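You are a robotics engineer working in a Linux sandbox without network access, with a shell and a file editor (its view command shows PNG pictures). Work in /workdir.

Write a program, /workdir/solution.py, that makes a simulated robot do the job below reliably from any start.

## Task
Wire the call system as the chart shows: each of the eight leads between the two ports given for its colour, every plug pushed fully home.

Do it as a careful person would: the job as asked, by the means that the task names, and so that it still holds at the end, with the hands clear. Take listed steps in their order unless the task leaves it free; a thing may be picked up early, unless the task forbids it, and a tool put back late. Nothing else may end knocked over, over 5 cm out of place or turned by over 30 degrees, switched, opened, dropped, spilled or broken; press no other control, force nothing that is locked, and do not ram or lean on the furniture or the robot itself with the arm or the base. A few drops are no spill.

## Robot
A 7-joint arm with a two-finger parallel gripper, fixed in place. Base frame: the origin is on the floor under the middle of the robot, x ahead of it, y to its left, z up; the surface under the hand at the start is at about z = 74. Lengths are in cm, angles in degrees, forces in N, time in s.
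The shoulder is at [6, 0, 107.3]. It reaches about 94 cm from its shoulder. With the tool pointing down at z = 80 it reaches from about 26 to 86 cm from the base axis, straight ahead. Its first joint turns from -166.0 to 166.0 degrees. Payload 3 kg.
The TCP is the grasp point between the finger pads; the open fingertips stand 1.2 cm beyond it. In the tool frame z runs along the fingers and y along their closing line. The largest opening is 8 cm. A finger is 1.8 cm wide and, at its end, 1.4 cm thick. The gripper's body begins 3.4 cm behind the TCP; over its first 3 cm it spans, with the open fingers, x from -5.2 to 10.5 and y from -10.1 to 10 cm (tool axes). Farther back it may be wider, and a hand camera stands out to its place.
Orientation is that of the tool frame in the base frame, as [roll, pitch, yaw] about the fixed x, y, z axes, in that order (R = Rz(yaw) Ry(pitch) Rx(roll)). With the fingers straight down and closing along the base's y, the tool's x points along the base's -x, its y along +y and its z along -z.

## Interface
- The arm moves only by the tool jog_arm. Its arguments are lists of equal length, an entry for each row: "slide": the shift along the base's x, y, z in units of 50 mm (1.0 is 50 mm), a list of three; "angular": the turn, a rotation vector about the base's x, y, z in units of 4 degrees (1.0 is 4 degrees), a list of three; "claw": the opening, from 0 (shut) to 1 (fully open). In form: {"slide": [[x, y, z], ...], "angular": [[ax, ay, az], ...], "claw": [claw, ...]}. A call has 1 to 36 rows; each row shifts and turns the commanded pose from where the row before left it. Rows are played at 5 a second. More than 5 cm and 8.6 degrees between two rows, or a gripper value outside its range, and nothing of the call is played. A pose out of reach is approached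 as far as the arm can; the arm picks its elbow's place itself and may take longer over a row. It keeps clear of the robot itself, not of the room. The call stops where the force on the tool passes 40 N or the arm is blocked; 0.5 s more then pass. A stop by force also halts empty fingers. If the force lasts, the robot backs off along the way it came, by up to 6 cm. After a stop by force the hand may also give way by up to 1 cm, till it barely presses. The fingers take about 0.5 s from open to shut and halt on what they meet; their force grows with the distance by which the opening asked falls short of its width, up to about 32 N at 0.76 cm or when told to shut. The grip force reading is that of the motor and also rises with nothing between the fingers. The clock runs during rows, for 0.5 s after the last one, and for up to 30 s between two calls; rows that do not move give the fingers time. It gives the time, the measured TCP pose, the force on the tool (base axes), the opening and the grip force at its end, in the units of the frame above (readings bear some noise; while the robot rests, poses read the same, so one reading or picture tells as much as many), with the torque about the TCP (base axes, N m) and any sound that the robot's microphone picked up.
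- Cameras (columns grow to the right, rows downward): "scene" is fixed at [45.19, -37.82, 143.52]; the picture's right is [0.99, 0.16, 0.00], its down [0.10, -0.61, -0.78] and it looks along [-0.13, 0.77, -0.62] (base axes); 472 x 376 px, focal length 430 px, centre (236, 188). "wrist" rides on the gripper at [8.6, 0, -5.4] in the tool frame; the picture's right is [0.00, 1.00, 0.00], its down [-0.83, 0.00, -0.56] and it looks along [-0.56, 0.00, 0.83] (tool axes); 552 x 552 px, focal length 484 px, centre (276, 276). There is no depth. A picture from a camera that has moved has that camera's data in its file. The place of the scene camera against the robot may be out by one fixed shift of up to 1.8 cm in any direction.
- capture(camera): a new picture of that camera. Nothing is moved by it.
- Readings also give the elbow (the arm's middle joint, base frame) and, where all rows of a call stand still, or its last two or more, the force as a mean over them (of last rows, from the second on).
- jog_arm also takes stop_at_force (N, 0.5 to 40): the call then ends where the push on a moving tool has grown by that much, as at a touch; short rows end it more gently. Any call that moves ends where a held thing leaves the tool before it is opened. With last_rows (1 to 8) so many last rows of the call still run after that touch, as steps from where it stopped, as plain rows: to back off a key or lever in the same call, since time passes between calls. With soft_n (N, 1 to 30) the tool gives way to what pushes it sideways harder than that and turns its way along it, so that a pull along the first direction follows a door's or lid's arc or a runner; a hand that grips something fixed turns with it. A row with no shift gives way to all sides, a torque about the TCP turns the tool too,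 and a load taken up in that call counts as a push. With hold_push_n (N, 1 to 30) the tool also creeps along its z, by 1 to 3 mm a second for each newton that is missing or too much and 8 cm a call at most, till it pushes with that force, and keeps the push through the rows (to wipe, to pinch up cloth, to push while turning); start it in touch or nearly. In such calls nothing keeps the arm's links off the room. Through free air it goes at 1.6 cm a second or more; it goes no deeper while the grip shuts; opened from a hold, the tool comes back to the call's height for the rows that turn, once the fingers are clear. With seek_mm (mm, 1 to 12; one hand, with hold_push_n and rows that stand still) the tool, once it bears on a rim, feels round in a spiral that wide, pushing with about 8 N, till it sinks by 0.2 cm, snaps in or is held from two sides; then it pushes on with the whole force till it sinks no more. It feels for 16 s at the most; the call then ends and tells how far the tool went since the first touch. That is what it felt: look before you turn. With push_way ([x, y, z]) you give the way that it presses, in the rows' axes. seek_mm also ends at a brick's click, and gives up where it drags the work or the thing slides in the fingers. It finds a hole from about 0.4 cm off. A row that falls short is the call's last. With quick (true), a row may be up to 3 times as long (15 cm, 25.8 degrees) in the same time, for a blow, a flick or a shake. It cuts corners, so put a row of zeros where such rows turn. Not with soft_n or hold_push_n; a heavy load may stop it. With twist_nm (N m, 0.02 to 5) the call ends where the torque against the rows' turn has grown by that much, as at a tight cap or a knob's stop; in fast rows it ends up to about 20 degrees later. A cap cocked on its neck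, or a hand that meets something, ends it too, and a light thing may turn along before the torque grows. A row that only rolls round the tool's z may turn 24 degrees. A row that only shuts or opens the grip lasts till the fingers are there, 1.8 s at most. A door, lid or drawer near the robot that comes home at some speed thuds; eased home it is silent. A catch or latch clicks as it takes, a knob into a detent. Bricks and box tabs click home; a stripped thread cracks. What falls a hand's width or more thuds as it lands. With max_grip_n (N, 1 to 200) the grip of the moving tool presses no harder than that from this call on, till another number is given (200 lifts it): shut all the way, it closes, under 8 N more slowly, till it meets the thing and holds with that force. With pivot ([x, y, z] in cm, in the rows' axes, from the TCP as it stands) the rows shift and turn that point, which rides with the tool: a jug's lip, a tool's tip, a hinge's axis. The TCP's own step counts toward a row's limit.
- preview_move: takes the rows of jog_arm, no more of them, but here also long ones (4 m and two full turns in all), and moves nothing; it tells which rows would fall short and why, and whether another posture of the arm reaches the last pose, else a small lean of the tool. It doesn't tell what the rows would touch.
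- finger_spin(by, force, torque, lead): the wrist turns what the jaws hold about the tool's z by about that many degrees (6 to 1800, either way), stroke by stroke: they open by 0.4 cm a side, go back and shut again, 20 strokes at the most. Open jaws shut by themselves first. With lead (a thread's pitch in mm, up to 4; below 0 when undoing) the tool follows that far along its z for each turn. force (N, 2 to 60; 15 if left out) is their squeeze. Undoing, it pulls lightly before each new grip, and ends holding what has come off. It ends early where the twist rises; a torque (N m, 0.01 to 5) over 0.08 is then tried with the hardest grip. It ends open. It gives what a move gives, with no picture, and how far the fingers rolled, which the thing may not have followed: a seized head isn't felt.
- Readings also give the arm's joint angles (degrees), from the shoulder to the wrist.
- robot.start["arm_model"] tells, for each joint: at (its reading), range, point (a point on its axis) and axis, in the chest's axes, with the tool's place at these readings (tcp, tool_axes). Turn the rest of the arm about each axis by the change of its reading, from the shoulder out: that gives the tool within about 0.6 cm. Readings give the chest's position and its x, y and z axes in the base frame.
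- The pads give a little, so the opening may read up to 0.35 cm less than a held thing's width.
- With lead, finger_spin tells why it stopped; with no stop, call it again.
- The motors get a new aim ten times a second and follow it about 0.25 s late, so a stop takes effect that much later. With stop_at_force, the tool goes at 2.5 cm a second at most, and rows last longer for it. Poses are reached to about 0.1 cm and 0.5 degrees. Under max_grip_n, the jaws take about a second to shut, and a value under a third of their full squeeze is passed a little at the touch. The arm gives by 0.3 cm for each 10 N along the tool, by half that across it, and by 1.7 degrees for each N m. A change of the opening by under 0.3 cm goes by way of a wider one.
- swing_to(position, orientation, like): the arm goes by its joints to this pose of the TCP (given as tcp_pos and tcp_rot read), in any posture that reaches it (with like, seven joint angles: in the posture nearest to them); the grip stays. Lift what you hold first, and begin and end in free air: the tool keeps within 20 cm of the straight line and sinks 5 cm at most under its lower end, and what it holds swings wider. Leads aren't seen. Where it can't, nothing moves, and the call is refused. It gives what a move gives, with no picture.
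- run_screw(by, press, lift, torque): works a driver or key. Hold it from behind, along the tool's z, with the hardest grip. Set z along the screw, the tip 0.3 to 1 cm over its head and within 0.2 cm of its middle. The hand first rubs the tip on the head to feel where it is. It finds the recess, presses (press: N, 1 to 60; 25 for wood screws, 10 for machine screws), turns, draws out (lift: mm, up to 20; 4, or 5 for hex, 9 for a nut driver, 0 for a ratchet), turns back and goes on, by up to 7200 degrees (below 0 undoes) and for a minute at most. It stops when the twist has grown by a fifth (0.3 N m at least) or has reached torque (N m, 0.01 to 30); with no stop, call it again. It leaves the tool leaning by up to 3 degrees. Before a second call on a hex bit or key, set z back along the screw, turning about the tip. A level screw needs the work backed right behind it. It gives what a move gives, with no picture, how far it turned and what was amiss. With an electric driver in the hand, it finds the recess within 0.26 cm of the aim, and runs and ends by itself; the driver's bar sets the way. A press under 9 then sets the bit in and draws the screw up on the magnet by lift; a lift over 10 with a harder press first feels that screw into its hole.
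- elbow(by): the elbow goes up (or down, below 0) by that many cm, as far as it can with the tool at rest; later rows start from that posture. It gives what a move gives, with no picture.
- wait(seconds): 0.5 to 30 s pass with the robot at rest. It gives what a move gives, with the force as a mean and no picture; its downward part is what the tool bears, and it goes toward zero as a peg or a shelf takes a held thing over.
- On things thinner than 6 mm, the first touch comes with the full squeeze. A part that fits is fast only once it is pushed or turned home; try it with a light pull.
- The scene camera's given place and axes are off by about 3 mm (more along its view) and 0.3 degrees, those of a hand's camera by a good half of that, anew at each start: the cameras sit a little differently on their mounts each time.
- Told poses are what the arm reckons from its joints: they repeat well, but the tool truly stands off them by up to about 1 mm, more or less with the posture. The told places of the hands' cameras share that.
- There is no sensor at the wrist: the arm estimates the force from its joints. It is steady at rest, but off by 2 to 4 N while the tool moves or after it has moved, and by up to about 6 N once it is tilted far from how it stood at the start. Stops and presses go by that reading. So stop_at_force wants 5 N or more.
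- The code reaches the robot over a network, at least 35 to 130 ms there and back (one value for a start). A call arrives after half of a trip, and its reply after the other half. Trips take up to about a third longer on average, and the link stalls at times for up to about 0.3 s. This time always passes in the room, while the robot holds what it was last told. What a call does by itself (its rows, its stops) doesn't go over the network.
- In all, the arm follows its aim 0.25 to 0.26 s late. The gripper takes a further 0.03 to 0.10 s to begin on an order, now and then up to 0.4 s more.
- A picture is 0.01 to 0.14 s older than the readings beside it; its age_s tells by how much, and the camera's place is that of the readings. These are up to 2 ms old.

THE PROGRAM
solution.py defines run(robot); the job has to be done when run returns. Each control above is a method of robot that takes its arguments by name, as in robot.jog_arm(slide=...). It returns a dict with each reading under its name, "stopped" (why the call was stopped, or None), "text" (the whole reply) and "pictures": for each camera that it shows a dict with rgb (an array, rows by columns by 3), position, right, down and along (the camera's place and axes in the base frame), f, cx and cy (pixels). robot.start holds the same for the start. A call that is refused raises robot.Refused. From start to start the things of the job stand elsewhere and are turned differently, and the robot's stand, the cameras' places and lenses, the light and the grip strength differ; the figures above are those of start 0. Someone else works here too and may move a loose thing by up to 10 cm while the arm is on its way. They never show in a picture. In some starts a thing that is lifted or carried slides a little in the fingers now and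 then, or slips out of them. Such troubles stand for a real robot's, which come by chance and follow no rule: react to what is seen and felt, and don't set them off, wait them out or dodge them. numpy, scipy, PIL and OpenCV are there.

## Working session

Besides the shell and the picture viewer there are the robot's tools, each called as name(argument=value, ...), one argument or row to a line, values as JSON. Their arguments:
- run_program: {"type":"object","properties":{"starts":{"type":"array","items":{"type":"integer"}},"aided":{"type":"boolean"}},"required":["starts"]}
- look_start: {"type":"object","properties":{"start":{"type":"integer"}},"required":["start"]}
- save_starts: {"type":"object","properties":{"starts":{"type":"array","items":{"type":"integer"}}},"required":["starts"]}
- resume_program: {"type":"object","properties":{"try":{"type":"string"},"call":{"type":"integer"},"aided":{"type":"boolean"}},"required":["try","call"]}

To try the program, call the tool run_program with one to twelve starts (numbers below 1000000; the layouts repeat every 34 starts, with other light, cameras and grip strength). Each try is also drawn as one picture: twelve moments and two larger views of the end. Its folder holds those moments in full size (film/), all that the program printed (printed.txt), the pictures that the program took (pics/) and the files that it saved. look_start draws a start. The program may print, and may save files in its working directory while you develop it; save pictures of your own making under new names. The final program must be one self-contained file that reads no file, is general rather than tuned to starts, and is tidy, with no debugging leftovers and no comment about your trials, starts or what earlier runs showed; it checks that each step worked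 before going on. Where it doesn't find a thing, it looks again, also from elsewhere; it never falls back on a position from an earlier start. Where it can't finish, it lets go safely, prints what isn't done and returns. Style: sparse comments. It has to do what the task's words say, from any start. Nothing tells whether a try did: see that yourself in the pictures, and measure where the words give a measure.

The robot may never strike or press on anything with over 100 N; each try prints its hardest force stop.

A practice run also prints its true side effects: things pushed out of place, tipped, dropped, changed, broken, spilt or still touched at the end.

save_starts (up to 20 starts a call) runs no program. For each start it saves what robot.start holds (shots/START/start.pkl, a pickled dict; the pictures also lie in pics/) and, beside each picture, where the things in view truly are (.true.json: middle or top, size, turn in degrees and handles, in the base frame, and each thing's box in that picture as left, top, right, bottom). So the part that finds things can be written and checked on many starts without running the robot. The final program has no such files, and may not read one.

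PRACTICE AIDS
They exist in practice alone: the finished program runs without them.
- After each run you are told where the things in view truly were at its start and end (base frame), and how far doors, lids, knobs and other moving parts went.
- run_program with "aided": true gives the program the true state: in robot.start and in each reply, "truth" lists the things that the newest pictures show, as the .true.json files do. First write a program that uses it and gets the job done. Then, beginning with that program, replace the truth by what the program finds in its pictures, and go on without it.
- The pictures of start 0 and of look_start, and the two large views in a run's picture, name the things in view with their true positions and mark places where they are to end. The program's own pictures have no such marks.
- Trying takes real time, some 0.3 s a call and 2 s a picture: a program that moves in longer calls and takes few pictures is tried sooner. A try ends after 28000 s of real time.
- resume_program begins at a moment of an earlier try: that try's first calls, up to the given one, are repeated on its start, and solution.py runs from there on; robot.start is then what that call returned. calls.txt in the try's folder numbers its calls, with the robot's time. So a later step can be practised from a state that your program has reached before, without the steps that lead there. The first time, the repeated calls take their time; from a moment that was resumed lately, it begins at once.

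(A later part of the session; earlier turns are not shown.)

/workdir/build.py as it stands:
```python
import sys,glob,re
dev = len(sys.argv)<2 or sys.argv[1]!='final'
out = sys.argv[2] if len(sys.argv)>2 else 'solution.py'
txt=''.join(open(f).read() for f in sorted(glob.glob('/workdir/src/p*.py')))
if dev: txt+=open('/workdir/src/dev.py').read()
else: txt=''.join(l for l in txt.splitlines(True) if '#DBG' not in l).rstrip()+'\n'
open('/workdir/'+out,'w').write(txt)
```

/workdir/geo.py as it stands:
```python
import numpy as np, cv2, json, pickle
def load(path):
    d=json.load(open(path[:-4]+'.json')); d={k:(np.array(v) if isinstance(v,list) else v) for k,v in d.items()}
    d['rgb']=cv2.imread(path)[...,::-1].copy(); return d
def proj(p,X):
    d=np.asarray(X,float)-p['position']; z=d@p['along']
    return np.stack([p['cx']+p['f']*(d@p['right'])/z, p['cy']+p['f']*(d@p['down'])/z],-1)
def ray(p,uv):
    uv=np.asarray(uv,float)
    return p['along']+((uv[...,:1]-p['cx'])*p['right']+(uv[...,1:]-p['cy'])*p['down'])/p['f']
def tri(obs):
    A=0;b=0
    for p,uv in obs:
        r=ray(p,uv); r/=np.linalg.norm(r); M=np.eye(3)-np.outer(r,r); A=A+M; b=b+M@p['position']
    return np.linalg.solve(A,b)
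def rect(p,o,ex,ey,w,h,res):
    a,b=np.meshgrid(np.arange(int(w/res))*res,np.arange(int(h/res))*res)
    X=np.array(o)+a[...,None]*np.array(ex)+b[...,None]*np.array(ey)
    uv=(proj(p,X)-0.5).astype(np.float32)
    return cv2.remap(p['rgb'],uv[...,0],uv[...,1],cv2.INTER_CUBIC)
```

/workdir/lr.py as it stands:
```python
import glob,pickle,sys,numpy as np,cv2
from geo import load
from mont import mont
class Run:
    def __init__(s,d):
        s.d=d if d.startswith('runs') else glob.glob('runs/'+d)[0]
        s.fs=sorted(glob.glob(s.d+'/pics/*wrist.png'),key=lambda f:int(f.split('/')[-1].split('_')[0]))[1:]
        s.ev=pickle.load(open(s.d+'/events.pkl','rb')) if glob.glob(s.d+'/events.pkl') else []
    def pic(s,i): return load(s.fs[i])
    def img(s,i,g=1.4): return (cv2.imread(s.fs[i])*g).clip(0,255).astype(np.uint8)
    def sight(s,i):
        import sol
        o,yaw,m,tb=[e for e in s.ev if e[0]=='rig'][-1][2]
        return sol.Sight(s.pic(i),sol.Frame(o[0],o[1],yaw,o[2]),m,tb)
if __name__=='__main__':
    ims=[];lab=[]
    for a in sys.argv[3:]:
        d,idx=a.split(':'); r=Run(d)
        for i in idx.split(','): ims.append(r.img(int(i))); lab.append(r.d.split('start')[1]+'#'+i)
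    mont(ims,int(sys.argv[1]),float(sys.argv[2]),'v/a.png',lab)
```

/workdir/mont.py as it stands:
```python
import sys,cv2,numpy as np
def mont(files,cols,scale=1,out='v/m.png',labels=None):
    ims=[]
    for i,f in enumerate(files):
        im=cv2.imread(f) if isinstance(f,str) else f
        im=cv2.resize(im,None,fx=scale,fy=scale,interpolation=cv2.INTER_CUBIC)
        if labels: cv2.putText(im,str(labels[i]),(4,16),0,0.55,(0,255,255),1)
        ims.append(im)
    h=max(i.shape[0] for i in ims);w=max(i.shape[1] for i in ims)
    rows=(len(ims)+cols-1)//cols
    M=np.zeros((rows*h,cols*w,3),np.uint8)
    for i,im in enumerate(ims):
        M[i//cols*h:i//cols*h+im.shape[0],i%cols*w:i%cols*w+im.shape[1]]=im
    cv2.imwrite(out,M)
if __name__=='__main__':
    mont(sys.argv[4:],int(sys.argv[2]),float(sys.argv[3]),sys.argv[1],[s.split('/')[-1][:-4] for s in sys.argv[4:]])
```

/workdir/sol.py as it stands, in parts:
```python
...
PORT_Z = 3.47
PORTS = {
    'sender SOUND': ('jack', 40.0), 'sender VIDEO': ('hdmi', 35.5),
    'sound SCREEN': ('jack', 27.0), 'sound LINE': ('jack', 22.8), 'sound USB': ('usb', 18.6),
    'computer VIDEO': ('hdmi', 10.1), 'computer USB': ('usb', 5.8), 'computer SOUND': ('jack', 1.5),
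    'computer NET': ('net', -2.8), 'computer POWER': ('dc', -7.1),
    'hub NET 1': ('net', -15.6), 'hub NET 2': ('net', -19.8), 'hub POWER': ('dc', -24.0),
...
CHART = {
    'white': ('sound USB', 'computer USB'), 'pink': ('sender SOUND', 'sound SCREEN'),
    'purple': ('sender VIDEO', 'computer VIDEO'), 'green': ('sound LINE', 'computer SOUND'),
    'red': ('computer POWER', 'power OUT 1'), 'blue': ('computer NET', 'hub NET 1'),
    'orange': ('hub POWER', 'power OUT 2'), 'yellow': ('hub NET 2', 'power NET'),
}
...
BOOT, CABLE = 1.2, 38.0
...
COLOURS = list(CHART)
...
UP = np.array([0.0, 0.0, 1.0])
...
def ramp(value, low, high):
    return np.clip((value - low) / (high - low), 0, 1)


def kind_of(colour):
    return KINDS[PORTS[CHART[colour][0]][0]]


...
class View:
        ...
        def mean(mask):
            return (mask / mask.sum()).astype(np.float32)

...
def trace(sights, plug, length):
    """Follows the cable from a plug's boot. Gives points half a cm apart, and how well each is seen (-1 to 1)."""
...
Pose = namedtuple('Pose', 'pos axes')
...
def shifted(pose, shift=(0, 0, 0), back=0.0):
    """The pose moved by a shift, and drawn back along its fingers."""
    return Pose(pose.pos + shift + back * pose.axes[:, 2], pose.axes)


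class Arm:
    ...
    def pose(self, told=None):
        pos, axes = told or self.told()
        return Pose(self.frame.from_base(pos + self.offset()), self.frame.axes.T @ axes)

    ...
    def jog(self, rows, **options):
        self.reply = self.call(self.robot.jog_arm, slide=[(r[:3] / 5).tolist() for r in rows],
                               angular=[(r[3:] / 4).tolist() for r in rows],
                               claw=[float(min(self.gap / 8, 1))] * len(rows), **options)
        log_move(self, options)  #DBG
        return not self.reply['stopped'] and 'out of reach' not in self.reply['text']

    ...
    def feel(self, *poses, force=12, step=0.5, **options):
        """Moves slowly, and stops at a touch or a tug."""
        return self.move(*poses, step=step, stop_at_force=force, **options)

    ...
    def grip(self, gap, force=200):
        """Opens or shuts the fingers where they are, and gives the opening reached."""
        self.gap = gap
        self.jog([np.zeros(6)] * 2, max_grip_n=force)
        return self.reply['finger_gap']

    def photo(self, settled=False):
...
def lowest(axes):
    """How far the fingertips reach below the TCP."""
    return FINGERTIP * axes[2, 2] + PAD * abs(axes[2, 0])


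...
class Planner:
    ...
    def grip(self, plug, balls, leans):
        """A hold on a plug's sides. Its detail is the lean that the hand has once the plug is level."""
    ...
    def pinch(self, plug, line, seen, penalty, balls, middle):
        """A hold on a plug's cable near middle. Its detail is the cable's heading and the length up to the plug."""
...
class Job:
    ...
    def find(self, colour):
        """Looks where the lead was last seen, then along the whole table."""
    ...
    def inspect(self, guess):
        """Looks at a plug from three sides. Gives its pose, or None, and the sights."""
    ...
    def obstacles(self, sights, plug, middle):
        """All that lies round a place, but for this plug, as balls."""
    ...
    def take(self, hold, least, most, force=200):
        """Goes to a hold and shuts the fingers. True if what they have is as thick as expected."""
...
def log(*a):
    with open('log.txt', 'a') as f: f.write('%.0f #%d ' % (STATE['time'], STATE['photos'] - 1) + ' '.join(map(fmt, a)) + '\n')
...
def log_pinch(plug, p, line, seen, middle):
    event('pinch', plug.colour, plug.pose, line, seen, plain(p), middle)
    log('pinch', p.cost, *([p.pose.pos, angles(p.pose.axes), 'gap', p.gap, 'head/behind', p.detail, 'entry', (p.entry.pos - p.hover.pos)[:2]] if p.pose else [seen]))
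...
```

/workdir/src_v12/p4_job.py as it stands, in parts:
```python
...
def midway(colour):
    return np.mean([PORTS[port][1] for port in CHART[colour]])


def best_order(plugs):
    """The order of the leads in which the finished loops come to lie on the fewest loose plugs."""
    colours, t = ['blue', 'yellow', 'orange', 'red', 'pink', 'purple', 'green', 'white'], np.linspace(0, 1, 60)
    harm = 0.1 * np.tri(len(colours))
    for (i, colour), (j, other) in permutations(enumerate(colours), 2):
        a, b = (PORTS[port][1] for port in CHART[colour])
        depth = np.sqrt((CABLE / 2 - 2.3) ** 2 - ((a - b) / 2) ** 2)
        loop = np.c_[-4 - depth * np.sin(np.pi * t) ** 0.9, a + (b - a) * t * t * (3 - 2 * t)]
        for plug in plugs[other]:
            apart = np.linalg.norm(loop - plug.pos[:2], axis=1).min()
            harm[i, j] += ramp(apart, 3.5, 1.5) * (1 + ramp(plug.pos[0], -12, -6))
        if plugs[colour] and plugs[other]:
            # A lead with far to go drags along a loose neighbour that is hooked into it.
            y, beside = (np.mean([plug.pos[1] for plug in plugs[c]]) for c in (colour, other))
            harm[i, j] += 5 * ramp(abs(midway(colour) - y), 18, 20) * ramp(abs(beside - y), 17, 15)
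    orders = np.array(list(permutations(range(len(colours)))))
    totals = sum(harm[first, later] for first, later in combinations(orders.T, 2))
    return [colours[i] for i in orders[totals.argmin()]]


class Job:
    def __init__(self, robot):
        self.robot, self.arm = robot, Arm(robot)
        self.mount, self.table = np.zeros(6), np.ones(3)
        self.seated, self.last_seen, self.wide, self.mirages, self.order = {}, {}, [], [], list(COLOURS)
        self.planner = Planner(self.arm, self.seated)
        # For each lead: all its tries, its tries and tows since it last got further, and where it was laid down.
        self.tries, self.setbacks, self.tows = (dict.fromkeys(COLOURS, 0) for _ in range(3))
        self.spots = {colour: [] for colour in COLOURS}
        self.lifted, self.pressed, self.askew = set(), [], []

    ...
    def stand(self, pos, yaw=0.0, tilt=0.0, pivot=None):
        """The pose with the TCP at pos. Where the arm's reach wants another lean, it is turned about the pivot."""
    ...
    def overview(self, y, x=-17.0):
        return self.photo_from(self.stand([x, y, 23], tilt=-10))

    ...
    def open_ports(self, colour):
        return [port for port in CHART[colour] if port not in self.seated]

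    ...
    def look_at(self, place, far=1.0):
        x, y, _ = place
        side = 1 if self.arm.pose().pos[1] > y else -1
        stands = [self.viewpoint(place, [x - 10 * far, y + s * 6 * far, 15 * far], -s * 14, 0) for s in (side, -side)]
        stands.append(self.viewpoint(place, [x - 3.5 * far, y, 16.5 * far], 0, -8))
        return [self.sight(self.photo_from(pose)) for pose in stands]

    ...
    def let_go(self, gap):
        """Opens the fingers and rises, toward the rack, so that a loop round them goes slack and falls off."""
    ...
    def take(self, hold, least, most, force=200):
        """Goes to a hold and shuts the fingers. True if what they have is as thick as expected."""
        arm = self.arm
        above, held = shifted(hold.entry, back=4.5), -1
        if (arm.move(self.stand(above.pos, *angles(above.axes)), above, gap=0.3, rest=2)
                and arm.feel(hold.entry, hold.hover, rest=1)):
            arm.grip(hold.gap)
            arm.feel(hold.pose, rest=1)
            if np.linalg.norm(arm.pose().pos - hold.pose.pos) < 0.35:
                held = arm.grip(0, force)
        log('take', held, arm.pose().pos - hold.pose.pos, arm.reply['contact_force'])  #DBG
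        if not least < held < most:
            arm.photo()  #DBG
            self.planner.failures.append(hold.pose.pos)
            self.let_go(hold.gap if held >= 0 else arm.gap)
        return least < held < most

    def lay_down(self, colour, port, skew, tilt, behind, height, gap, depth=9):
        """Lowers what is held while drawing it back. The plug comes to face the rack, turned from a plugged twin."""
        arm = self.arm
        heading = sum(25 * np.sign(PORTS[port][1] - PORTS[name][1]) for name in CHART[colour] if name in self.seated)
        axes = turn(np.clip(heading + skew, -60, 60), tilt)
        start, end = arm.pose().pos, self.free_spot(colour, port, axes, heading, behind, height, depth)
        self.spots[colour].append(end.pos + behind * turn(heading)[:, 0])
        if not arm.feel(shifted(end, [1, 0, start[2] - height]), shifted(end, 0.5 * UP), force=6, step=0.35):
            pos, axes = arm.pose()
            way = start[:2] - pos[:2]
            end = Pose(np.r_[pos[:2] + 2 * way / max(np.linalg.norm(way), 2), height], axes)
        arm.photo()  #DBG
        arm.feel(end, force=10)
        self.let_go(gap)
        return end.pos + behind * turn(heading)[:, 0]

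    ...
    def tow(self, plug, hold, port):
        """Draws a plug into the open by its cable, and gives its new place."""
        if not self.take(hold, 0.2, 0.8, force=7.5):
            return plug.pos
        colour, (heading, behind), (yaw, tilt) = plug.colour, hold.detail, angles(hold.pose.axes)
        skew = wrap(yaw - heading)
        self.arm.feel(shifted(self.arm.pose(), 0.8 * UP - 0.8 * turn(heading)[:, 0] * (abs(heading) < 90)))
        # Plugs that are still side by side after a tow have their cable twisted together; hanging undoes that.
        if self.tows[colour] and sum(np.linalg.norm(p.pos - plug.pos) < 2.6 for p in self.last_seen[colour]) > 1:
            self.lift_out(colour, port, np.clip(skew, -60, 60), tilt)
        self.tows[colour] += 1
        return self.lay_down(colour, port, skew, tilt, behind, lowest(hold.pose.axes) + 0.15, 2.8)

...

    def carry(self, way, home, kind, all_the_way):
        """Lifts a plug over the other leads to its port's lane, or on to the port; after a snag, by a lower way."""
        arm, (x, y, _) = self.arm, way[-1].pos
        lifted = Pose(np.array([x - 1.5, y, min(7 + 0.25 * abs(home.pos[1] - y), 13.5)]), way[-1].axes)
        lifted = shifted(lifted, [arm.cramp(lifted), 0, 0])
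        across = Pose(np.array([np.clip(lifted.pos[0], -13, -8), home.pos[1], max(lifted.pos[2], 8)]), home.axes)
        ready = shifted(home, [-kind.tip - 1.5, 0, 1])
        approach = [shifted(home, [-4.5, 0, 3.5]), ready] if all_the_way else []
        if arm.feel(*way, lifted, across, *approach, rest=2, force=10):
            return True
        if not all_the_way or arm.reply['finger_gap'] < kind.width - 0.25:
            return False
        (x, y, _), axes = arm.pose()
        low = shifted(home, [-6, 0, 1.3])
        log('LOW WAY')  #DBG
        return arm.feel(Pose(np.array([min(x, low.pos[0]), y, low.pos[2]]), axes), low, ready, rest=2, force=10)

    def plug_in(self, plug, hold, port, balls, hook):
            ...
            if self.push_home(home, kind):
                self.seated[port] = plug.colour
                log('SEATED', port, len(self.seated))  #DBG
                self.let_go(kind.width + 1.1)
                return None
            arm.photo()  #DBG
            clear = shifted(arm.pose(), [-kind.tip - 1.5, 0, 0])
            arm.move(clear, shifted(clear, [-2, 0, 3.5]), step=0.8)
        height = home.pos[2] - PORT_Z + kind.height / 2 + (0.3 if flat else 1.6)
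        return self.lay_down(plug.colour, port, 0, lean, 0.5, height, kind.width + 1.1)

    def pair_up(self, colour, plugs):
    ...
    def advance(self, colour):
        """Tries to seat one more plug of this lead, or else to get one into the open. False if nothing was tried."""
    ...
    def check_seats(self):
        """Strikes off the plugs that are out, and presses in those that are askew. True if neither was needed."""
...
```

```bash
cd /workdir && python3 - <<'E'
p='src/p4_job.py'; s=open(p).read()
def rep(a,b):
    global s
    assert s.count(a)==1,a
    s=s.replace(a,b)
rep('''            # A lead with far to go drags along a loose neighbour that is hooked into it.
            y, beside = (np.mean([plug.pos[1] for plug in plugs[c]]) for c in (colour, other))
            harm[i, j] += 5 * ramp(abs(midway(colour) - y), 18, 20) * ramp(abs(beside - y), 17, 15)
''','''            # A lead with far to go, drawn from behind a loose neighbour, drags that one along.
            (x, y, _), (ahead, beside, _) = (np.mean([plug.pos for plug in plugs[c]], 0) for c in (colour, other))
            far = ramp(abs(midway(colour) - y), 18, 20)
            harm[i, j] += 5 * far * ramp(abs(beside - y), 17, 15) * ramp(ahead - x, 5, 9)
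''')
rep('''        x, y, _ = place
        side = 1 if''','''        x, y = min(place[0], -1), place[1]
        side = 1 if''')
rep('''            arm.feel(hold.pose, rest=1)
            if np.linalg''','''            arm.feel(*(shifted(hold.pose, back=back) for back in (0.4, 0.2, 0.08, 0)), rest=1)
            if np.linalg''')
rep('''    def lay_down(self, colour, port, skew, tilt, behind, height, gap, depth=9):''','''    def topple(self, kind, gap, side):
        """Frees a plug that stands on edge, and tips it over to that side with one finger."""
        arm = self.arm
        arm.grip(gap)
        (x, y, _), axes = arm.pose()
        touch = Pose([x, y, lowest(axes) + 0.9] + side * (gap - kind.height) / 2 * axes[:, 1], axes)
        arm.feel(touch, shifted(touch, side * 1.9 * axes[:, 1] + 0.8 * UP), force=8, step=0.25)
        log('TOPPLE', side)  #DBG
        arm.photo()  #DBG

    def lay_down(self, colour, port, skew, tilt, behind, height, gap, depth=9, topple_to=0):''')
rep('''        arm.feel(end, force=10)
        self.let_go(gap)
''','''        arm.feel(shifted(end, 0.15 * UP), end, force=10)
        if topple_to:
            self.topple(kind_of(colour), gap, topple_to)
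        self.let_go(gap)
''')
rep("lowest(hold.pose.axes) + 0.15, 2.8)","lowest(hold.pose.axes) + 0.22, 2.8)")
rep('''        height = home.pos[2] - PORT_Z + kind.height / 2 + (0.3 if flat else 1.6)
        return self.lay_down(plug.colour, port, 0, lean, 0.5, height, kind.width + 1.1)
''','''        on_edge = not flat and thickness < kind.height + 0.1
        height = home.pos[2] - PORT_Z + (kind.width / 2 + 0.1 if on_edge else kind.height / 2 + (0.3 if flat else 1.6))
        side = on_edge * (1 if plug.roll % 180 < 90 else -1)
        return self.lay_down(plug.colour, port, 0, lean, 0.5, height, kind.width + 1.1, topple_to=side)
''')
open(p,'w').write(s)
E
cat > exp.py <<'E'
def experiment(job):
    job.order = list(COLOURS)
    for _ in range(6):
        if job.open_ports('blue'): job.advance('blue')
    job.overview(-10, -23)
E
python3 sl.py 042_start110 | cut -c1-230 | sed -n 1,12p; python3 mkexp.py 042_start110 540
```

```text
== runs/042_start110/log.txt ['2508', '#298']
   14 #3  order (blue yellow orange red purple white pink green)
   57 #14 blue 1 crossings 261 [-28.05 -4.43] #18(-14.6 -10.8 0.6 y-28 p0 r2) g2.42 #21(-15.6 -15.0 0.5 y-23 p-0 r-1) g1.08 #24p0.11@-17 -10 b2.6 TAKE0.62 spot -18 -8
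  ok: blue
   206 #32 blue 1 #35(-20.5 -13.6 0.6 y-19 p-1 r-2) g0.15 TAKE1.48 insF0.08 0.50 0.97 pushF pushF spot -20 3 !F(-19 3 3) !F(-18 2 3)
   291 #39 blue 1 #42(-15.2 1.1 1.8 y-59 p36 r86) gnone #45p0.22@-18 3 b4.6 TAKE0.35 spot -16 8
   340 #48 blue 2 #51(-17.4 4.7 1.2 y-39 p22 r91) gnone #54p0.18@-21 5 b5.1 TAKE0.36 spot -23 -1
   390 #57 blue 2 #60(-23.9 -3.4 1.3 y-40 p22 r88) gnone #63p0.18@-28 -3 b5.1 PULL OUT hub NET 1 g0.00 TAKE1.52 !POP(-5 -15 4) LIFTED [-24.10 -10.92 13.97] spot -28 -15
   498 #71 blue 2 crossings 443 [-20.14 -4.36] #75(-20.6 -2.2 1.1 y120 p-8 r71) g0.34 TAKE1.10 UNHOOK [-20.14 -4.36] spot -9 -4
   593 #78 blue 1 crossings 530 [-16.96 7.60] #82(-8.5 -3.9 0.9 y15 p-4 r112) g0.26 TAKE1.08 UNHOOK [-16.96 7.60] spot -10 -16
  ok: yellow yellow orange orange
   886 #107 red 1 crossings 414 [-22.93 -8.82] #111(-4.6 -8.5 0.6 y-6 p-1 r5) g0.36 TAKE1.10 UNHOOK [-22.93 -8.82] ! None(-19 -9 50) insT SEATED computer POWER 5
['245', '536.1', 's', 'jog_arm'] 0
```

```bash
cd /workdir && awk '$2>575 && $2<596' runs/042_start110/calls.txt | tr '\n' ';'; awk '$1>1480 && $1<1565' runs/042_start110/log.txt | cut -c1-110 | head -8; python3 mkexp.py 042_start110 589
```

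```text
252 579.2 s jog_arm;253 579.3 s capture;254 580.3 s jog_arm;255 581.5 s jog_arm;256 589.3 s jog_arm;257 590.5 s jog_arm;258 591.4 s elbow;259 593.0 s jog_arm;260 593.1 s capture;261 595.4 s jog_arm;262 595.5 s capture;1481 #160 inspect green [-10.75 -0.89 0.57 20.05 -0.77 4.87] 0.82 
1481 #160 grip 0.07 rel [-0.46 0.09 1.01] skew 0.00 gap 2.11 lean 6 entry [0.00 0.00]
1492 #160 take 1.08 [0.01 -0.05 0.09] (0.30 -1.40 0.90)
1514 #161 held [0.35 0.00 -1.15] 1.08
1520 #161 insert True [0.50 0.01 0.03] it sank and bears again, or is h
1520 #161 SEATED sound LINE 14
1534 #163 find blue 2 (([-13.11 -4.59 0.78 18.48] 0.79) ([-28.36 -5.19 0.70 -77.37] 0.75))
1538 #164 crossings 0 
['255', '581.5', 's', 'jog_arm'] 0
```

resume_program(
  try="042_start110",
  call=257,
)

```text
start 110: the program ran to its end; ended at 934 s after 160 calls; force stops 2, the hardest at 40 N; side effects: none; picture: runs/052_start110/film.png
truly, at the start (base frame, cm): white lead middle [1.3, 54.1, 74.2]; white plug middle [7.4, 64.4, 74.6], turned -41.0 degrees; white plug middle [10.7, 61.6, 74.6], turned -41.0 degrees; pink lead middle [14.3, 60.2, 74.3]; pink plug middle [21.4, 70.3, 74.6], turned -49.0 degrees; pink plug middle [24.3, 67.0, 74.6], turned -49.0 degrees; purple lead middle [17.9, 47.4, 74.3]; purple plug middle [25.0, 57.0, 74.6], turned -47.0 degrees; purple plug middle [28.0, 53.8, 74.6], turned -47.0 degrees; green lead middle [29.3, 35.9, 74.4]; green plug middle [31.7, 47.8, 74.6], turned -20.0 degrees; green plug middle [35.8, 46.4, 74.6], turned -20.0 degrees; red lead middle [39.6, 34.7, 74.5]; red plug middle [47.6, 43.7, 74.6], turned -58.0 degrees; red plug middle [49.9, 39.9, 74.6], turned -58.0 degrees; blue lead middle [32.3, 28.6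, 74.3]
truly, at the end (base frame, cm): white lead middle [1.3, 54.1, 74.2]; white plug middle [7.4, 64.4, 74.6], turned -41.0 degrees; white plug middle [10.7, 61.6, 74.6], turned -41.0 degrees; pink lead middle [14.3, 60.2, 74.3]; pink plug middle [21.4, 70.3, 74.6], turned -49.0 degrees; pink plug middle [24.3, 67.0, 74.6], turned -49.0 degrees; purple lead middle [17.6, 47.7, 74.3]; purple plug middle [25.0, 57.0, 74.6], turned -47.0 degrees; purple plug middle [27.7, 54.0, 74.6], turned -56.0 degrees; green lead middle [33.9, 34.1, 74.5]; green plug middle [34.5, 46.0, 74.6], turned 180.0 degrees; green plug middle [37.3, 45.5, 74.6], turned 160.0 degrees; red lead middle [40.7, 33.1, 74.3]; red plug middle [47.3, 43.4, 74.6], turned -54.0 degrees; red plug middle [49.8, 39.5, 74.6], turned -46.0 degrees; blue lead middle [40.6, 37.1, 75.8]
```

```bash
cd /workdir && cut -c1-150 runs/052_start110/log.txt; I=$(grep TOPPLE runs/052_start110/log.txt | awk '{n=substr($2,2); printf "%d,%d,%d,", n, n+1, n+2}' | sed 's/,$//'); python3 lr.py 6 0.5 052_start110:$I
```

```text
0 #-1 calibrated [0.08 -0.05 -0.02]
593 #0 find blue 1 (([-19.22 -0.32 0.56 -13.88] 0.89) ([-8.29 -3.76 0.54 14.42] 0.79))
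599 #3 inspect blue [-8.48 -3.84 0.89 15.04 -4.00 112.17] 0.75 
599 #3 grip 0.26 rel [-0.45 0.84 -0.34] skew 0.00 gap 2.61 lean 6 entry [0.00 0.00]
610 #3 take 1.09 [0.02 0.00 -0.08] (-0.50 0.20 0.20)
621 #4 held [0.33 0.00 -0.87] 1.08
621 #4 spot -16.00 -11.00 hand [-16.50 -11.00 1.72] [0.00 6.00] 0.47
636 #5 TOPPLE -1
649 #7 find blue 1 (([-19.29 -0.60 0.50 -19.08] 0.74) ([-15.57 -12.72 0.56 -11.16] 0.82))
655 #10 inspect blue [-15.63 -12.66 0.88 -11.68 -1.02 108.29] 0.68 
655 #10 grip 0.27 rel [-0.45 0.90 -0.30] skew 0.00 gap 2.58 lean 6 entry [0.00 0.00]
665 #10 take 1.08 [0.03 0.03 0.05] (-0.10 -0.10 -0.10)
674 #11 held [0.33 -0.00 -1.04] 1.08
674 #11 spot -9.00 -4.00 hand [-9.50 -4.00 1.89] [0.00 6.00] 0.83
692 #12 TOPPLE -1
704 #14 find blue 1 (([-19.97 -0.73 0.61 -41.39] 0.89) ([-8.53 -5.35 0.58 4.70] 0.80))
710 #17 inspect blue [-8.67 -5.35 0.87 4.11 -3.40 109.87] 0.78 
710 #17 grip 0.31 rel [-0.45 0.86 -0.31] skew 0.00 gap 2.58 lean 6 entry [0.00 0.00]
722 #17 take 1.09 [0.08 -0.05 0.04] (-0.50 0.40 0.40)
732 #18 held [0.26 0.00 -0.99] 1.09
732 #18 spot -18.00 5.00 hand [-18.50 5.00 1.85] [0.00 6.00] 0.96
756 #19 TOPPLE -1
771 #22 find blue 2 (([-20.52 4.50 0.82 -52.12] 0.71) ([-20.66 -2.11 0.63 -116.28] 0.86))
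777 #25 inspect blue [-20.65 -2.17 0.83 -117.06 2.21 21.45] 0.84 
777 #25 grip 0.74 rel [-0.60 0.31 1.30] skew 32.00 gap 4.26 lean 13 entry [0.00 0.00]
790 #25   !move [-20.35 -1.33 2.63] None (0.40 1.60 5.20) stopped in row 1: the force on the tool passed its limit at 40 N (the readings are from afte
790 #25 take 1.47 [0.17 0.17 0.50] (0.40 1.60 5.20)
791 #25   !move [-20.30 -1.34 2.65] None (0.00 0.50 1.80) stopped in row 2: the force on the tool passed its limit at 40 N (the readings are from afte
791 #26 held [0.32 -0.00 -1.95] 1.01
791 #26 LOST
807 #27 find blue 1 (([-21.90 4.17 0.57 -71.41] 0.70) ([-23.15 -2.48 0.61 -130.71] 0.90))
813 #30 inspect blue [-23.11 -2.49 0.66 -130.21 -2.66 13.91] 0.87 
813 #30 grip none
819 #33 inspect blue [-21.76 4.20 0.88 -66.73 -0.93 108.63] 0.68 
819 #33 grip 0.41 rel [-0.45 0.90 -0.30] skew 0.00 gap 2.58 lean 6 entry [0.00 0.00]
832 #33 take 1.09 [0.06 0.04 0.06] (-0.60 -1.20 0.40)
844 #34 held [0.36 -0.00 -1.05] 1.09
844 #34 spot -23.00 10.00 hand [-23.50 10.00 1.90] [0.00 6.00] 1.39
864 #35 TOPPLE -1
878 #37 find blue 1 (([-25.46 9.83 0.50 -55.58] 0.73) ([-22.56 0.57 0.62 -98.40] 0.92))
883 #40 inspect blue [-22.61 0.59 0.98 -99.40 3.59 -34.97] 0.80 
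883 #40 grip 0.17 rel [-0.45 -0.61 0.82] skew 12.00 gap 3.31 lean 6 entry [0.00 0.00]
896 #40 take 1.50 [0.07 -0.06 0.02] (-1.20 -1.30 -0.70)
914 #41 held [0.27 -0.00 -1.07] 1.50
923 #41 insert True [-0.18 0.03 -0.43] it sank and bears again, or is h
923 #41 SEATED hub NET 1 1
```

View /workdir/v/a.png

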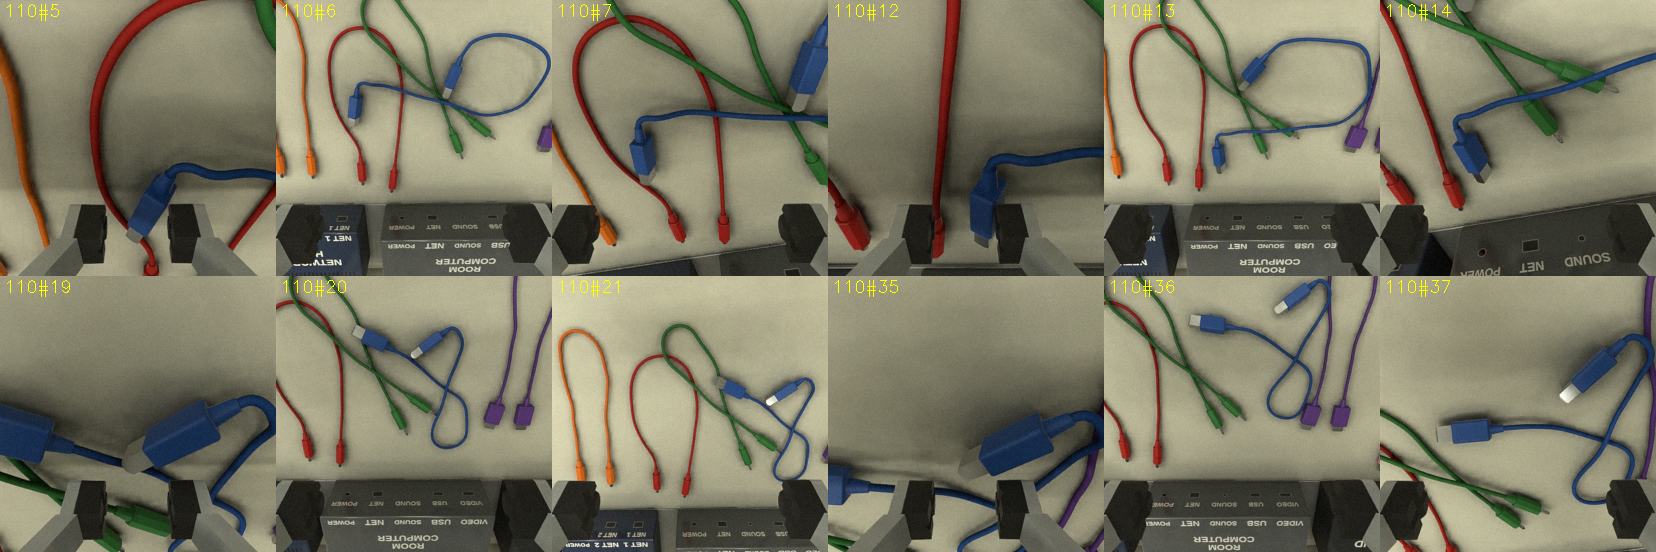

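```bash
cd /workdir && cat > exp.py <<'E'
def experiment(job):
    arm = job.arm
    job.order = list(COLOURS)
    for k in range(3):
        guess = min(job.find('blue'), key=lambda p: p.pos[1])
        plug, sights = job.inspect(guess)
        if abs(np.sin(np.radians(plug.roll))) < 0.5: break
        line, seen = trace(sights, plug, 6)
        log('line', line[:8].ravel())
        middle = line[1]
        penalty = 2.0 * abs(np.arange(len(line)) - (1, 0, 2)[k])
        hold = job.planner.pinch(plug, line, seen, penalty, job.obstacles(sights, plug, middle), middle)
        log_pinch(plug, hold, line, seen, middle)
        ok = job.take(hold, 0.1, 1.0)
        arm.photo()
        if ok:
            arm.grip(0)
            job.let_go(2.8)
    job.inspect(min(job.find('blue'), key=lambda p: p.pos[1]))
E
python3 mkexp.py 042_start110 589
```

```text
['255', '581.5', 's', 'jog_arm'] 0
```

resume_program(
  try="042_start110",
  call=257,
)

```text
start 110: the program ran to its end; ended at 695 s after 66 calls; force stops 0; side effects: none; picture: runs/053_start110/film.png
truly, at the start (base frame, cm): white lead middle [1.3, 54.1, 74.2]; white plug middle [7.4, 64.4, 74.6], turned -41.0 degrees; white plug middle [10.7, 61.6, 74.6], turned -41.0 degrees; pink lead middle [14.3, 60.2, 74.3]; pink plug middle [21.4, 70.3, 74.6], turned -49.0 degrees; pink plug middle [24.3, 67.0, 74.6], turned -49.0 degrees; purple lead middle [17.9, 47.4, 74.3]; purple plug middle [25.0, 57.0, 74.6], turned -47.0 degrees; purple plug middle [28.0, 53.8, 74.6], turned -47.0 degrees; green lead middle [29.3, 35.9, 74.4]; green plug middle [31.7, 47.8, 74.6], turned -20.0 degrees; green plug middle [35.8, 46.4, 74.6], turned -20.0 degrees; red lead middle [39.6, 34.7, 74.5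]; red plug middle [47.6, 43.7, 74.6], turned -58.0 degrees; red plug middle [49.9, 39.9, 74.6], turned -58.0 degrees; blue lead middle [32.3, 28.6, 74.3]
truly, at the end (base frame, cm): white lead middle [1.3, 54.1, 74.2]; white plug middle [7.4, 64.4, 74.6], turned -41.0 degrees; white plug middle [10.7, 61.6, 74.6], turned -41.0 degrees; pink lead middle [14.3, 60.2, 74.3]; pink plug middle [21.4, 70.3, 74.6], turned -49.0 degrees; pink plug middle [24.3, 67.0, 74.6], turned -49.0 degrees; purple lead middle [17.8, 47.5, 74.3]; purple plug middle [25.0, 57.0, 74.6], turned -47.0 degrees; purple plug middle [28.0, 53.8, 74.6], turned -49.0 degrees; green lead middle [33.6, 34.6, 74.5]; green plug middle [33.6, 46.5, 74.6], turned -175.0 degrees; green plug middle [37.4, 45.8, 74.6], turned 154.0 degrees; red lead middle [40.8, 33.1, 74.3]; red plug middle [47.6, 43.5, 74.6], turned -53.0 degrees; red plug middle [49.8, 39.5, 74.6], turned -46.0 degrees; blue lead middle [26.7, 42.8, 74.9]
```

```bash
cd /workdir && cut -c1-190 runs/053_start110/log.txt; I=$(grep -E ' inspect | take ' runs/053_start110/log.txt | awk '{n=substr($2,2); if($3=="take") n++; printf "%d,", n}' | sed 's/,$//'); python3 lr.py 7 0.45 053_start110:$I
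```

```text
0 #-1 calibrated [0.08 -0.05 -0.02]
593 #0 find blue 1 (([-19.22 -0.32 0.56 -13.77] 0.89) ([-8.29 -3.76 0.54 14.46] 0.79))
599 #3 inspect blue [-8.49 -3.85 0.88 15.13 -3.64 112.34] 0.75 
599 #3 line [-11.00 -4.52 1.05 -11.45 -4.39 1.22 -11.77 -4.02 1.32 -11.98 -3.58 1.42 -12.12 -3.10 1.45 -12.27 -2.62 1.41 -12.41 -2.16 1.31 -12.56 -1.69 1.20]
599 #3 pinch 0.24 [-11.60 -4.32 1.44] [-24.06 -9.00] gap 2.55 head/behind (-44.06 3.10) entry [0.00 0.00]
610 #3 take 0.26 [0.04 -0.04 -0.04] (-0.40 1.00 0.20)
625 #5 find blue 1 (([-19.19 -0.38 0.48 -15.74] 0.83) ([-8.20 -4.01 0.56 0.45] 0.80))
630 #8 inspect blue [-8.34 -4.04 0.86 0.38 -3.92 114.70] 0.76 
630 #8 line [-10.94 -4.06 1.04 -11.38 -3.86 1.14 -11.71 -3.50 1.25 -11.93 -3.06 1.35 -12.21 -2.65 1.38 -12.49 -2.24 1.35 -12.77 -1.84 1.24 -13.05 -1.43 1.14]
630 #8 pinch 0.12 [-11.07 -4.02 1.44] [-15.62 -9.00] gap 2.15 head/behind (-35.62 2.60) entry [0.00 0.00]
642 #8 take 0.49 [0.01 0.01 -0.03] (0.00 0.70 0.10)
656 #10 find blue 1 (([-19.16 -0.38 0.50 -15.73] 0.84) ([-8.03 -3.75 0.55 -4.35] 0.80))
662 #13 inspect blue [-8.21 -3.77 0.88 -4.27 -3.87 115.72] 0.75 
662 #13 line [-10.80 -3.57 1.06 -11.26 -3.40 1.16 -11.60 -3.08 1.33 -11.84 -2.65 1.43 -12.09 -2.22 1.47 -12.39 -1.82 1.43 -12.69 -1.44 1.32 -12.99 -1.05 1.22]
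662 #13 pinch 0.12 [-11.60 -3.08 1.28] [-46.52 -0.00] gap 1.97 head/behind (-46.52 3.60) entry [0.00 0.00]
674 #13 take 0.29 [-0.00 0.03 0.03] (0.00 0.80 0.00)
689 #15 find blue 1 (([-19.18 -0.38 0.51 -15.77] 0.85) ([-9.70 -5.63 0.56 -41.87] 0.89))
695 #18 inspect blue [-9.86 -5.63 1.03 -45.00 16.28 -2.17] 0.90 Traceback (most recent call last):
  File "/workdir/lr.py", line 19, in <module>
    for i in idx.split(','): ims.append(r.img(int(i))); lab.append(r.d.split('start')[1]+'#'+i)
                                        ~~~~~^^^^^^^^
  File "/workdir/lr.py", line 10, in img
    def img(s,i,g=1.4): return (cv2.imread(s.fs[i])*g).clip(0,255).astype(np.uint8)
                                           ~~~~^^^
IndexError: list index out of range
```

View /workdir/v/a.png

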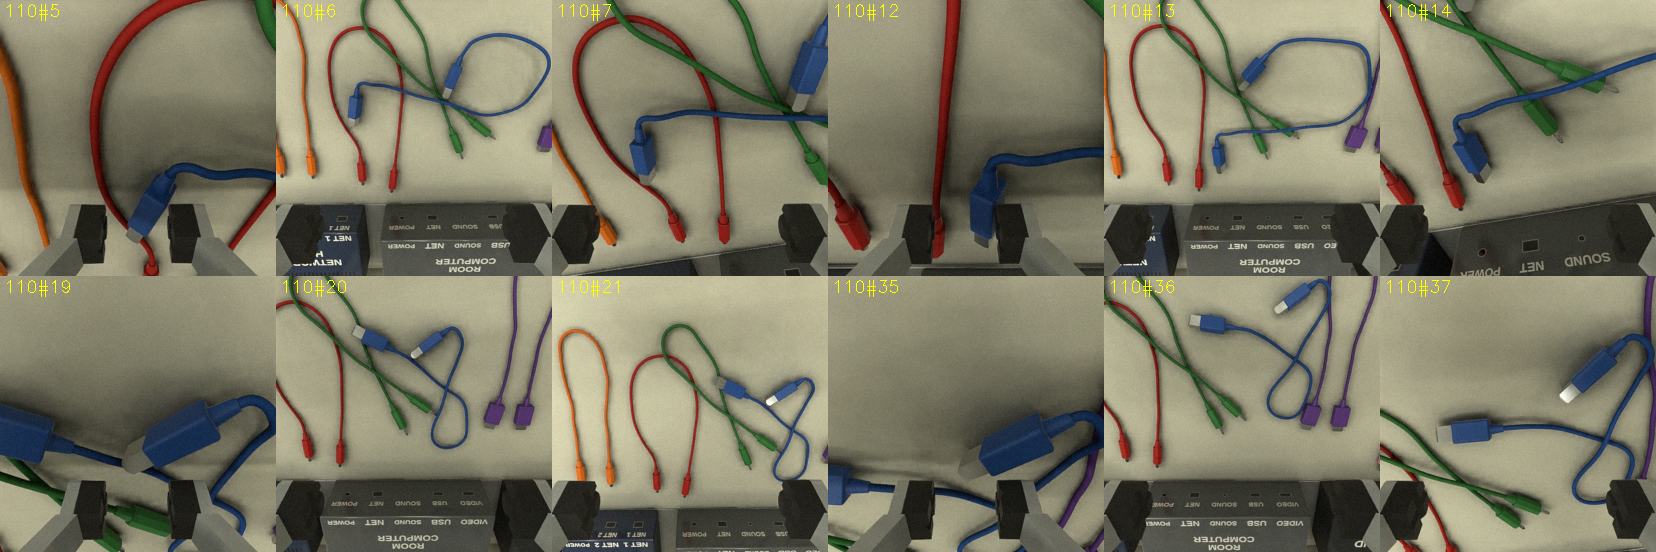

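```bash
cd /workdir && ls runs/053_start110/pics/*wrist.png | wc -l; python3 lr.py 7 0.45 053_start110:2,3,7,8,12,13,17
```

```text
19
```

View /workdir/v/a.png

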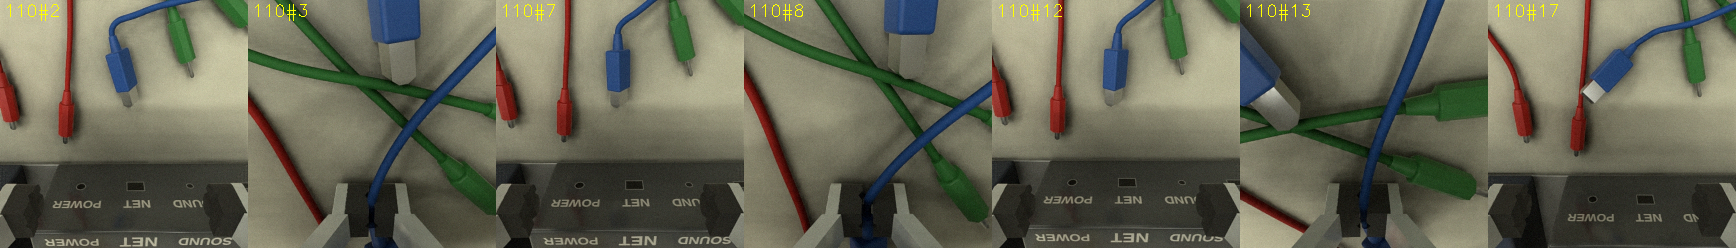

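```bash
cd /workdir && cat > exp.py <<'E'
def experiment(job):
    arm = job.arm
    job.order = list(COLOURS)
    for k in range(4):
        guess = min(job.find('blue'), key=lambda p: p.pos[1])
        plug, sights = job.inspect(guess)
        if abs(np.sin(np.radians(plug.roll))) < 0.5: break
        line, seen = trace(sights, plug, 6)
        middle = line[1]
        penalty = 2.0 * abs(np.arange(len(line)) - (2, 1, 2, 3)[k])
        hold = job.planner.pinch(plug, line, seen, penalty, job.obstacles(sights, plug, middle), middle)
        log_pinch(plug, hold, line, seen, middle)
        if job.take(hold, 0.1, 1.0):
            arm.jog([np.zeros(6)] * 36); arm.jog([np.zeros(6)] * 36)
            job.let_go(2.8)
E
python3 mkexp.py 042_start110 589
```

```text
['255', '581.5', 's', 'jog_arm'] 0
```

resume_program(
  try="042_start110",
  call=257,
)

```text
start 110: the program ran to its end; ended at 780 s after 76 calls; force stops 0; side effects: none; picture: runs/054_start110/film.png
truly, at the start (base frame, cm): white lead middle [1.3, 54.1, 74.2]; white plug middle [7.4, 64.4, 74.6], turned -41.0 degrees; white plug middle [10.7, 61.6, 74.6], turned -41.0 degrees; pink lead middle [14.3, 60.2, 74.3]; pink plug middle [21.4, 70.3, 74.6], turned -49.0 degrees; pink plug middle [24.3, 67.0, 74.6], turned -49.0 degrees; purple lead middle [17.9, 47.4, 74.3]; purple plug middle [25.0, 57.0, 74.6], turned -47.0 degrees; purple plug middle [28.0, 53.8, 74.6], turned -47.0 degrees; green lead middle [29.3, 35.9, 74.4]; green plug middle [31.7, 47.8, 74.6], turned -20.0 degrees; green plug middle [35.8, 46.4, 74.6], turned -20.0 degrees; red lead middle [39.6, 34.7, 74.5]; red plug middle [47.6, 43.7, 74.6], turned -58.0 degrees; red plug middle [49.9, 39.9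, 74.6], turned -58.0 degrees; blue lead middle [32.3, 28.6, 74.3]
truly, at the end (base frame, cm): white lead middle [1.3, 54.1, 74.2]; white plug middle [7.4, 64.4, 74.6], turned -41.0 degrees; white plug middle [10.7, 61.6, 74.6], turned -41.0 degrees; pink lead middle [14.3, 60.2, 74.3]; pink plug middle [21.4, 70.3, 74.6], turned -49.0 degrees; pink plug middle [24.3, 67.0, 74.6], turned -49.0 degrees; purple lead middle [17.8, 47.5, 74.3]; purple plug middle [25.0, 57.0, 74.6], turned -47.0 degrees; purple plug middle [28.0, 53.8, 74.6], turned -49.0 degrees; green lead middle [33.7, 34.6, 74.5]; green plug middle [33.5, 46.5, 74.6], turned -174.0 degrees; green plug middle [37.4, 45.8, 74.6], turned 158.0 degrees; red lead middle [40.8, 33.2, 74.3]; red plug middle [47.6, 43.6, 74.6], turned -53.0 degrees; red plug middle [49.8, 39.5, 74.6], turned -46.0 degrees; blue lead middle [26.7, 42.5, 74.8]
```

```bash
cd /workdir && cut -c1-150 runs/054_start110/log.txt
```

```text
0 #-1 calibrated [0.08 -0.05 -0.02]
593 #0 find blue 1 (([-19.22 -0.32 0.56 -13.77] 0.89) ([-8.29 -3.76 0.54 14.46] 0.79))
599 #3 inspect blue [-8.48 -3.85 0.88 15.05 -3.63 112.41] 0.75 
599 #3 pinch 0.19 [-11.92 -3.92 1.44] [-33.29 -9.00] gap 2.76 head/behind (-53.29 3.60) entry [0.00 0.00]
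611 #3 take 0.26 [0.04 -0.02 -0.03] (0.00 1.10 -0.10)
640 #4 find blue 1 (([-19.16 -0.31 0.52 -15.15] 0.86) ([-8.48 -3.30 0.54 19.70] 0.82))
646 #7 inspect blue [-8.68 -3.33 0.91 18.72 -3.74 113.17] 0.79 
646 #7 pinch 0.16 [-11.77 -4.01 1.44] [-17.29 -9.00] gap 2.53 head/behind (-37.29 3.10) entry [0.00 0.00]
657 #7 take 0.28 [-0.02 0.04 -0.02] (-0.30 0.40 0.60)
686 #8 find blue 1 (([-19.16 -0.37 0.54 -13.41] 0.87) ([-8.24 -4.09 0.55 0.36] 0.80))
692 #11 inspect blue [-8.43 -4.11 0.88 0.25 -3.73 113.26] 0.81 
692 #11 pinch 0.14 [-11.88 -3.38 1.44] [-47.82 -9.00] gap 1.77 head/behind (-47.82 3.60) entry [0.00 0.00]
705 #11 take 0.25 [0.03 -0.08 0.00] (0.10 1.40 0.00)
734 #12 find blue 1 (([-19.16 -0.40 0.53 -13.43] 0.85) ([-8.81 -4.37 0.57 -9.16] 0.82))
740 #15 inspect blue [-8.95 -4.38 0.90 -8.38 -2.86 115.65] 0.76 
740 #15 pinch 0.12 [-12.36 -2.87 1.28] [-62.35 -0.00] gap 1.57 head/behind (-62.35 4.10) entry [0.00 0.00]
753 #15 take 0.29 [0.01 -0.01 0.01] (-0.60 -1.30 3.40)
```

```bash
cd /workdir && python3 - <<'E'
p='src/p4_job.py'; s=open(p).read()
def rep(a,b):
    global s
    assert s.count(a)==1,a
    s=s.replace(a,b)
i=s.index('    def topple('); j=s.index('    def lay_down(')
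s=s[:i]+s[j:]
rep(", depth=9, topple_to=0):",", depth=9):")
rep('''        if topple_to:
            self.topple(kind_of(colour), gap, topple_to)
''','')
rep('''        on_edge = not flat and thickness < kind.height + 0.1
        height = home.pos[2] - PORT_Z + (kind.width / 2 + 0.1 if on_edge else kind.height / 2 + (0.3 if flat else 1.6))
        side = on_edge * (1 if plug.roll % 180 < 90 else -1)
        return self.lay_down(plug.colour, port, 0, lean, 0.5, height, kind.width + 1.1, topple_to=side)
''','''        if not flat and thickness < kind.height + 0.1:
            self.unkink(plug.colour, lean)
        height = home.pos[2] - PORT_Z + kind.height / 2 + (0.3 if flat else 1.6)
        return self.lay_down(plug.colour, port, 0, lean, 0.5, height, kind.width + 1.1)
''')
rep('''    def carry(self''','''    def unkink(self, colour, lean):
        """A plug that keeps rolling on edge has a kink behind its boot. Drawn taut downward, that bends round."""
        self.edged.append(colour)
        for y in [PORTS[port][1] for port in CHART[colour] if port in self.seated and self.edged.count(colour) > 0]:
            self.arm.feel(self.stand([-12, y, 25], 0, lean), self.stand([-12, y, CABLE + 8], 0, lean), force=7)
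            log('UNKINK', self.arm.pose().pos)  #DBG
            self.arm.photo()  #DBG
            self.arm.feel(self.stand([-22, y, min(self.arm.pose().pos[2], 14)], 0, lean), force=7)

    def carry(self''')
rep("self.lifted, self.pressed, self.askew = set(), [], []","self.lifted, self.edged, self.pressed, self.askew = set(), [], [], []")
open(p,'w').write(s)
E
cat > exp.py <<'E'
def experiment(job):
    for _ in range(4):
        if job.open_ports('blue'): job.advance('blue')
    job.check_seats()
    job.overview(-10, -23)
E
python3 mkexp.py 052_start110 933; tail -3 runs/052_start110/calls.txt
```

```text
['415', '931.5', 's', 'jog_arm'] 1
415 931.5 s jog_arm
416 933.7 s jog_arm
417 933.8 s capture
```

resume_program(
  try="052_start110",
  call=415,
)

```text
start 110: the program ran to its end; ended at 1105 s after 70 calls; force stops 0; side effects: none; picture: runs/055_start110/film.png
truly, at the start (base frame, cm): white lead middle [1.3, 54.1, 74.2]; white plug middle [7.4, 64.4, 74.6], turned -41.0 degrees; white plug middle [10.7, 61.6, 74.6], turned -41.0 degrees; pink lead middle [14.3, 60.2, 74.3]; pink plug middle [21.4, 70.3, 74.6], turned -49.0 degrees; pink plug middle [24.3, 67.0, 74.6], turned -49.0 degrees; purple lead middle [17.9, 47.4, 74.3]; purple plug middle [25.0, 57.0, 74.6], turned -47.0 degrees; purple plug middle [28.0, 53.8, 74.6], turned -47.0 degrees; green lead middle [29.3, 35.9, 74.4]; green plug middle [31.7, 47.8, 74.6], turned -20.0 degrees; green plug middle [35.8, 46.4, 74.6], turned -20.0 degrees; red lead middle [39.6, 34.7, 74.5]; red plug middle [47.6, 43.7, 74.6], turned -58.0 degrees; red plug middle [49.9, 39.9, 74.6], turned -58.0 degrees; blue lead middle [32.3, 28.6, 74.3]
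truly, at the end (base frame, cm): white lead middle [1.3, 54.1, 74.2]; white plug middle [7.4, 64.4, 74.6], turned -41.0 degrees; white plug middle [10.7, 61.6, 74.6], turned -41.0 degrees; pink lead middle [14.3, 60.2, 74.3]; pink plug middle [21.4, 70.3, 74.6], turned -49.0 degrees; pink plug middle [24.3, 67.0, 74.6], turned -49.0 degrees; purple lead middle [17.6, 47.7, 74.3]; purple plug middle [25.0, 57.0, 74.6], turned -47.0 degrees; purple plug middle [27.7, 54.1, 74.6], turned -56.0 degrees; green lead middle [34.2, 34.2, 74.5]; green plug middle [33.7, 46.0, 74.6], turned -171.0 degrees; green plug middle [37.4, 45.7, 74.6], turned 161.0 degrees; red lead middle [40.6, 33.0, 74.3]; red plug middle [47.3, 43.4, 74.6], turned -53.0 degrees; red plug middle [49.7, 39.4, 74.6], turned -45.0 degrees; blue lead middle [45.9, 37.5, 76.4]
```

```bash
cd /workdir && cut -c1-130 runs/055_start110/log.txt; I=$(grep -E ' inspect | UNKINK ' runs/055_start110/log.txt | awk '{n=substr($2,2); if($3=="inspect") n--; printf "%d,", n}' | sed 's/,$//'); python3 lr.py 7 0.45 055_start110:$I
```

```text
0 #-1 calibrated [0.08 -0.05 -0.02]
0 #-1 SEATED hub NET 1 1
942 #-1 SWING (27.30 -9.40 1.40 139.10 0.40 50.10 -16.80)
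951 #1 find blue 2 (([-22.89 -11.76 0.71 -74.51] 0.83))
957 #4 inspect blue [-22.85 -11.82 0.80 -73.87 -4.81 15.31] 0.81 
957 #4 grip 0.45 rel [-0.47 0.30 1.09] skew 0.00 gap 2.74 lean 6 entry [0.70 0.00]
970 #4 take 1.07 [0.08 0.06 0.06] (-0.40 0.30 0.00)
980 #5 held [0.38 -0.00 -1.23] 1.08
999 #5 UNKINK [-11.83 -15.62 46.26]
1014 #6 spot -12.00 -4.00 hand [-12.45 -4.21 3.39] [25.00 6.00] 0.96
1045 #8 find blue 1 (([-11.55 -3.53 0.53 53.05] 0.89))
1051 #11 inspect blue [-11.57 -3.51 0.55 50.73 -4.86 -5.79] 0.76 
1051 #11 grip 0.01 rel [-0.45 -0.10 0.96] skew 0.00 gap 2.59 lean 6 entry [0.00 0.00]
1063 #11 take 1.51 [0.02 -0.04 0.08] (0.10 0.20 0.90)
1073 #12 held [0.37 0.00 -1.09] 1.51
1082 #12 insert True [0.02 0.06 -0.07] it sank and bears again, or is h
1082 #12 SEATED computer NET 2
1095 #14 seat hub NET 1 [3.38 0.11 0.14] [-2.92 -3.12] 0.00 
1098 #16 seat hub NET 1 [3.78 -0.05 0.27] [1.22 -6.39] 0.00 
1101 #18 seat computer NET [-0.04 -0.11 0.17] [0.56 -0.48] 0.86 
1101 #18 UNSEATED hub NET 1
```

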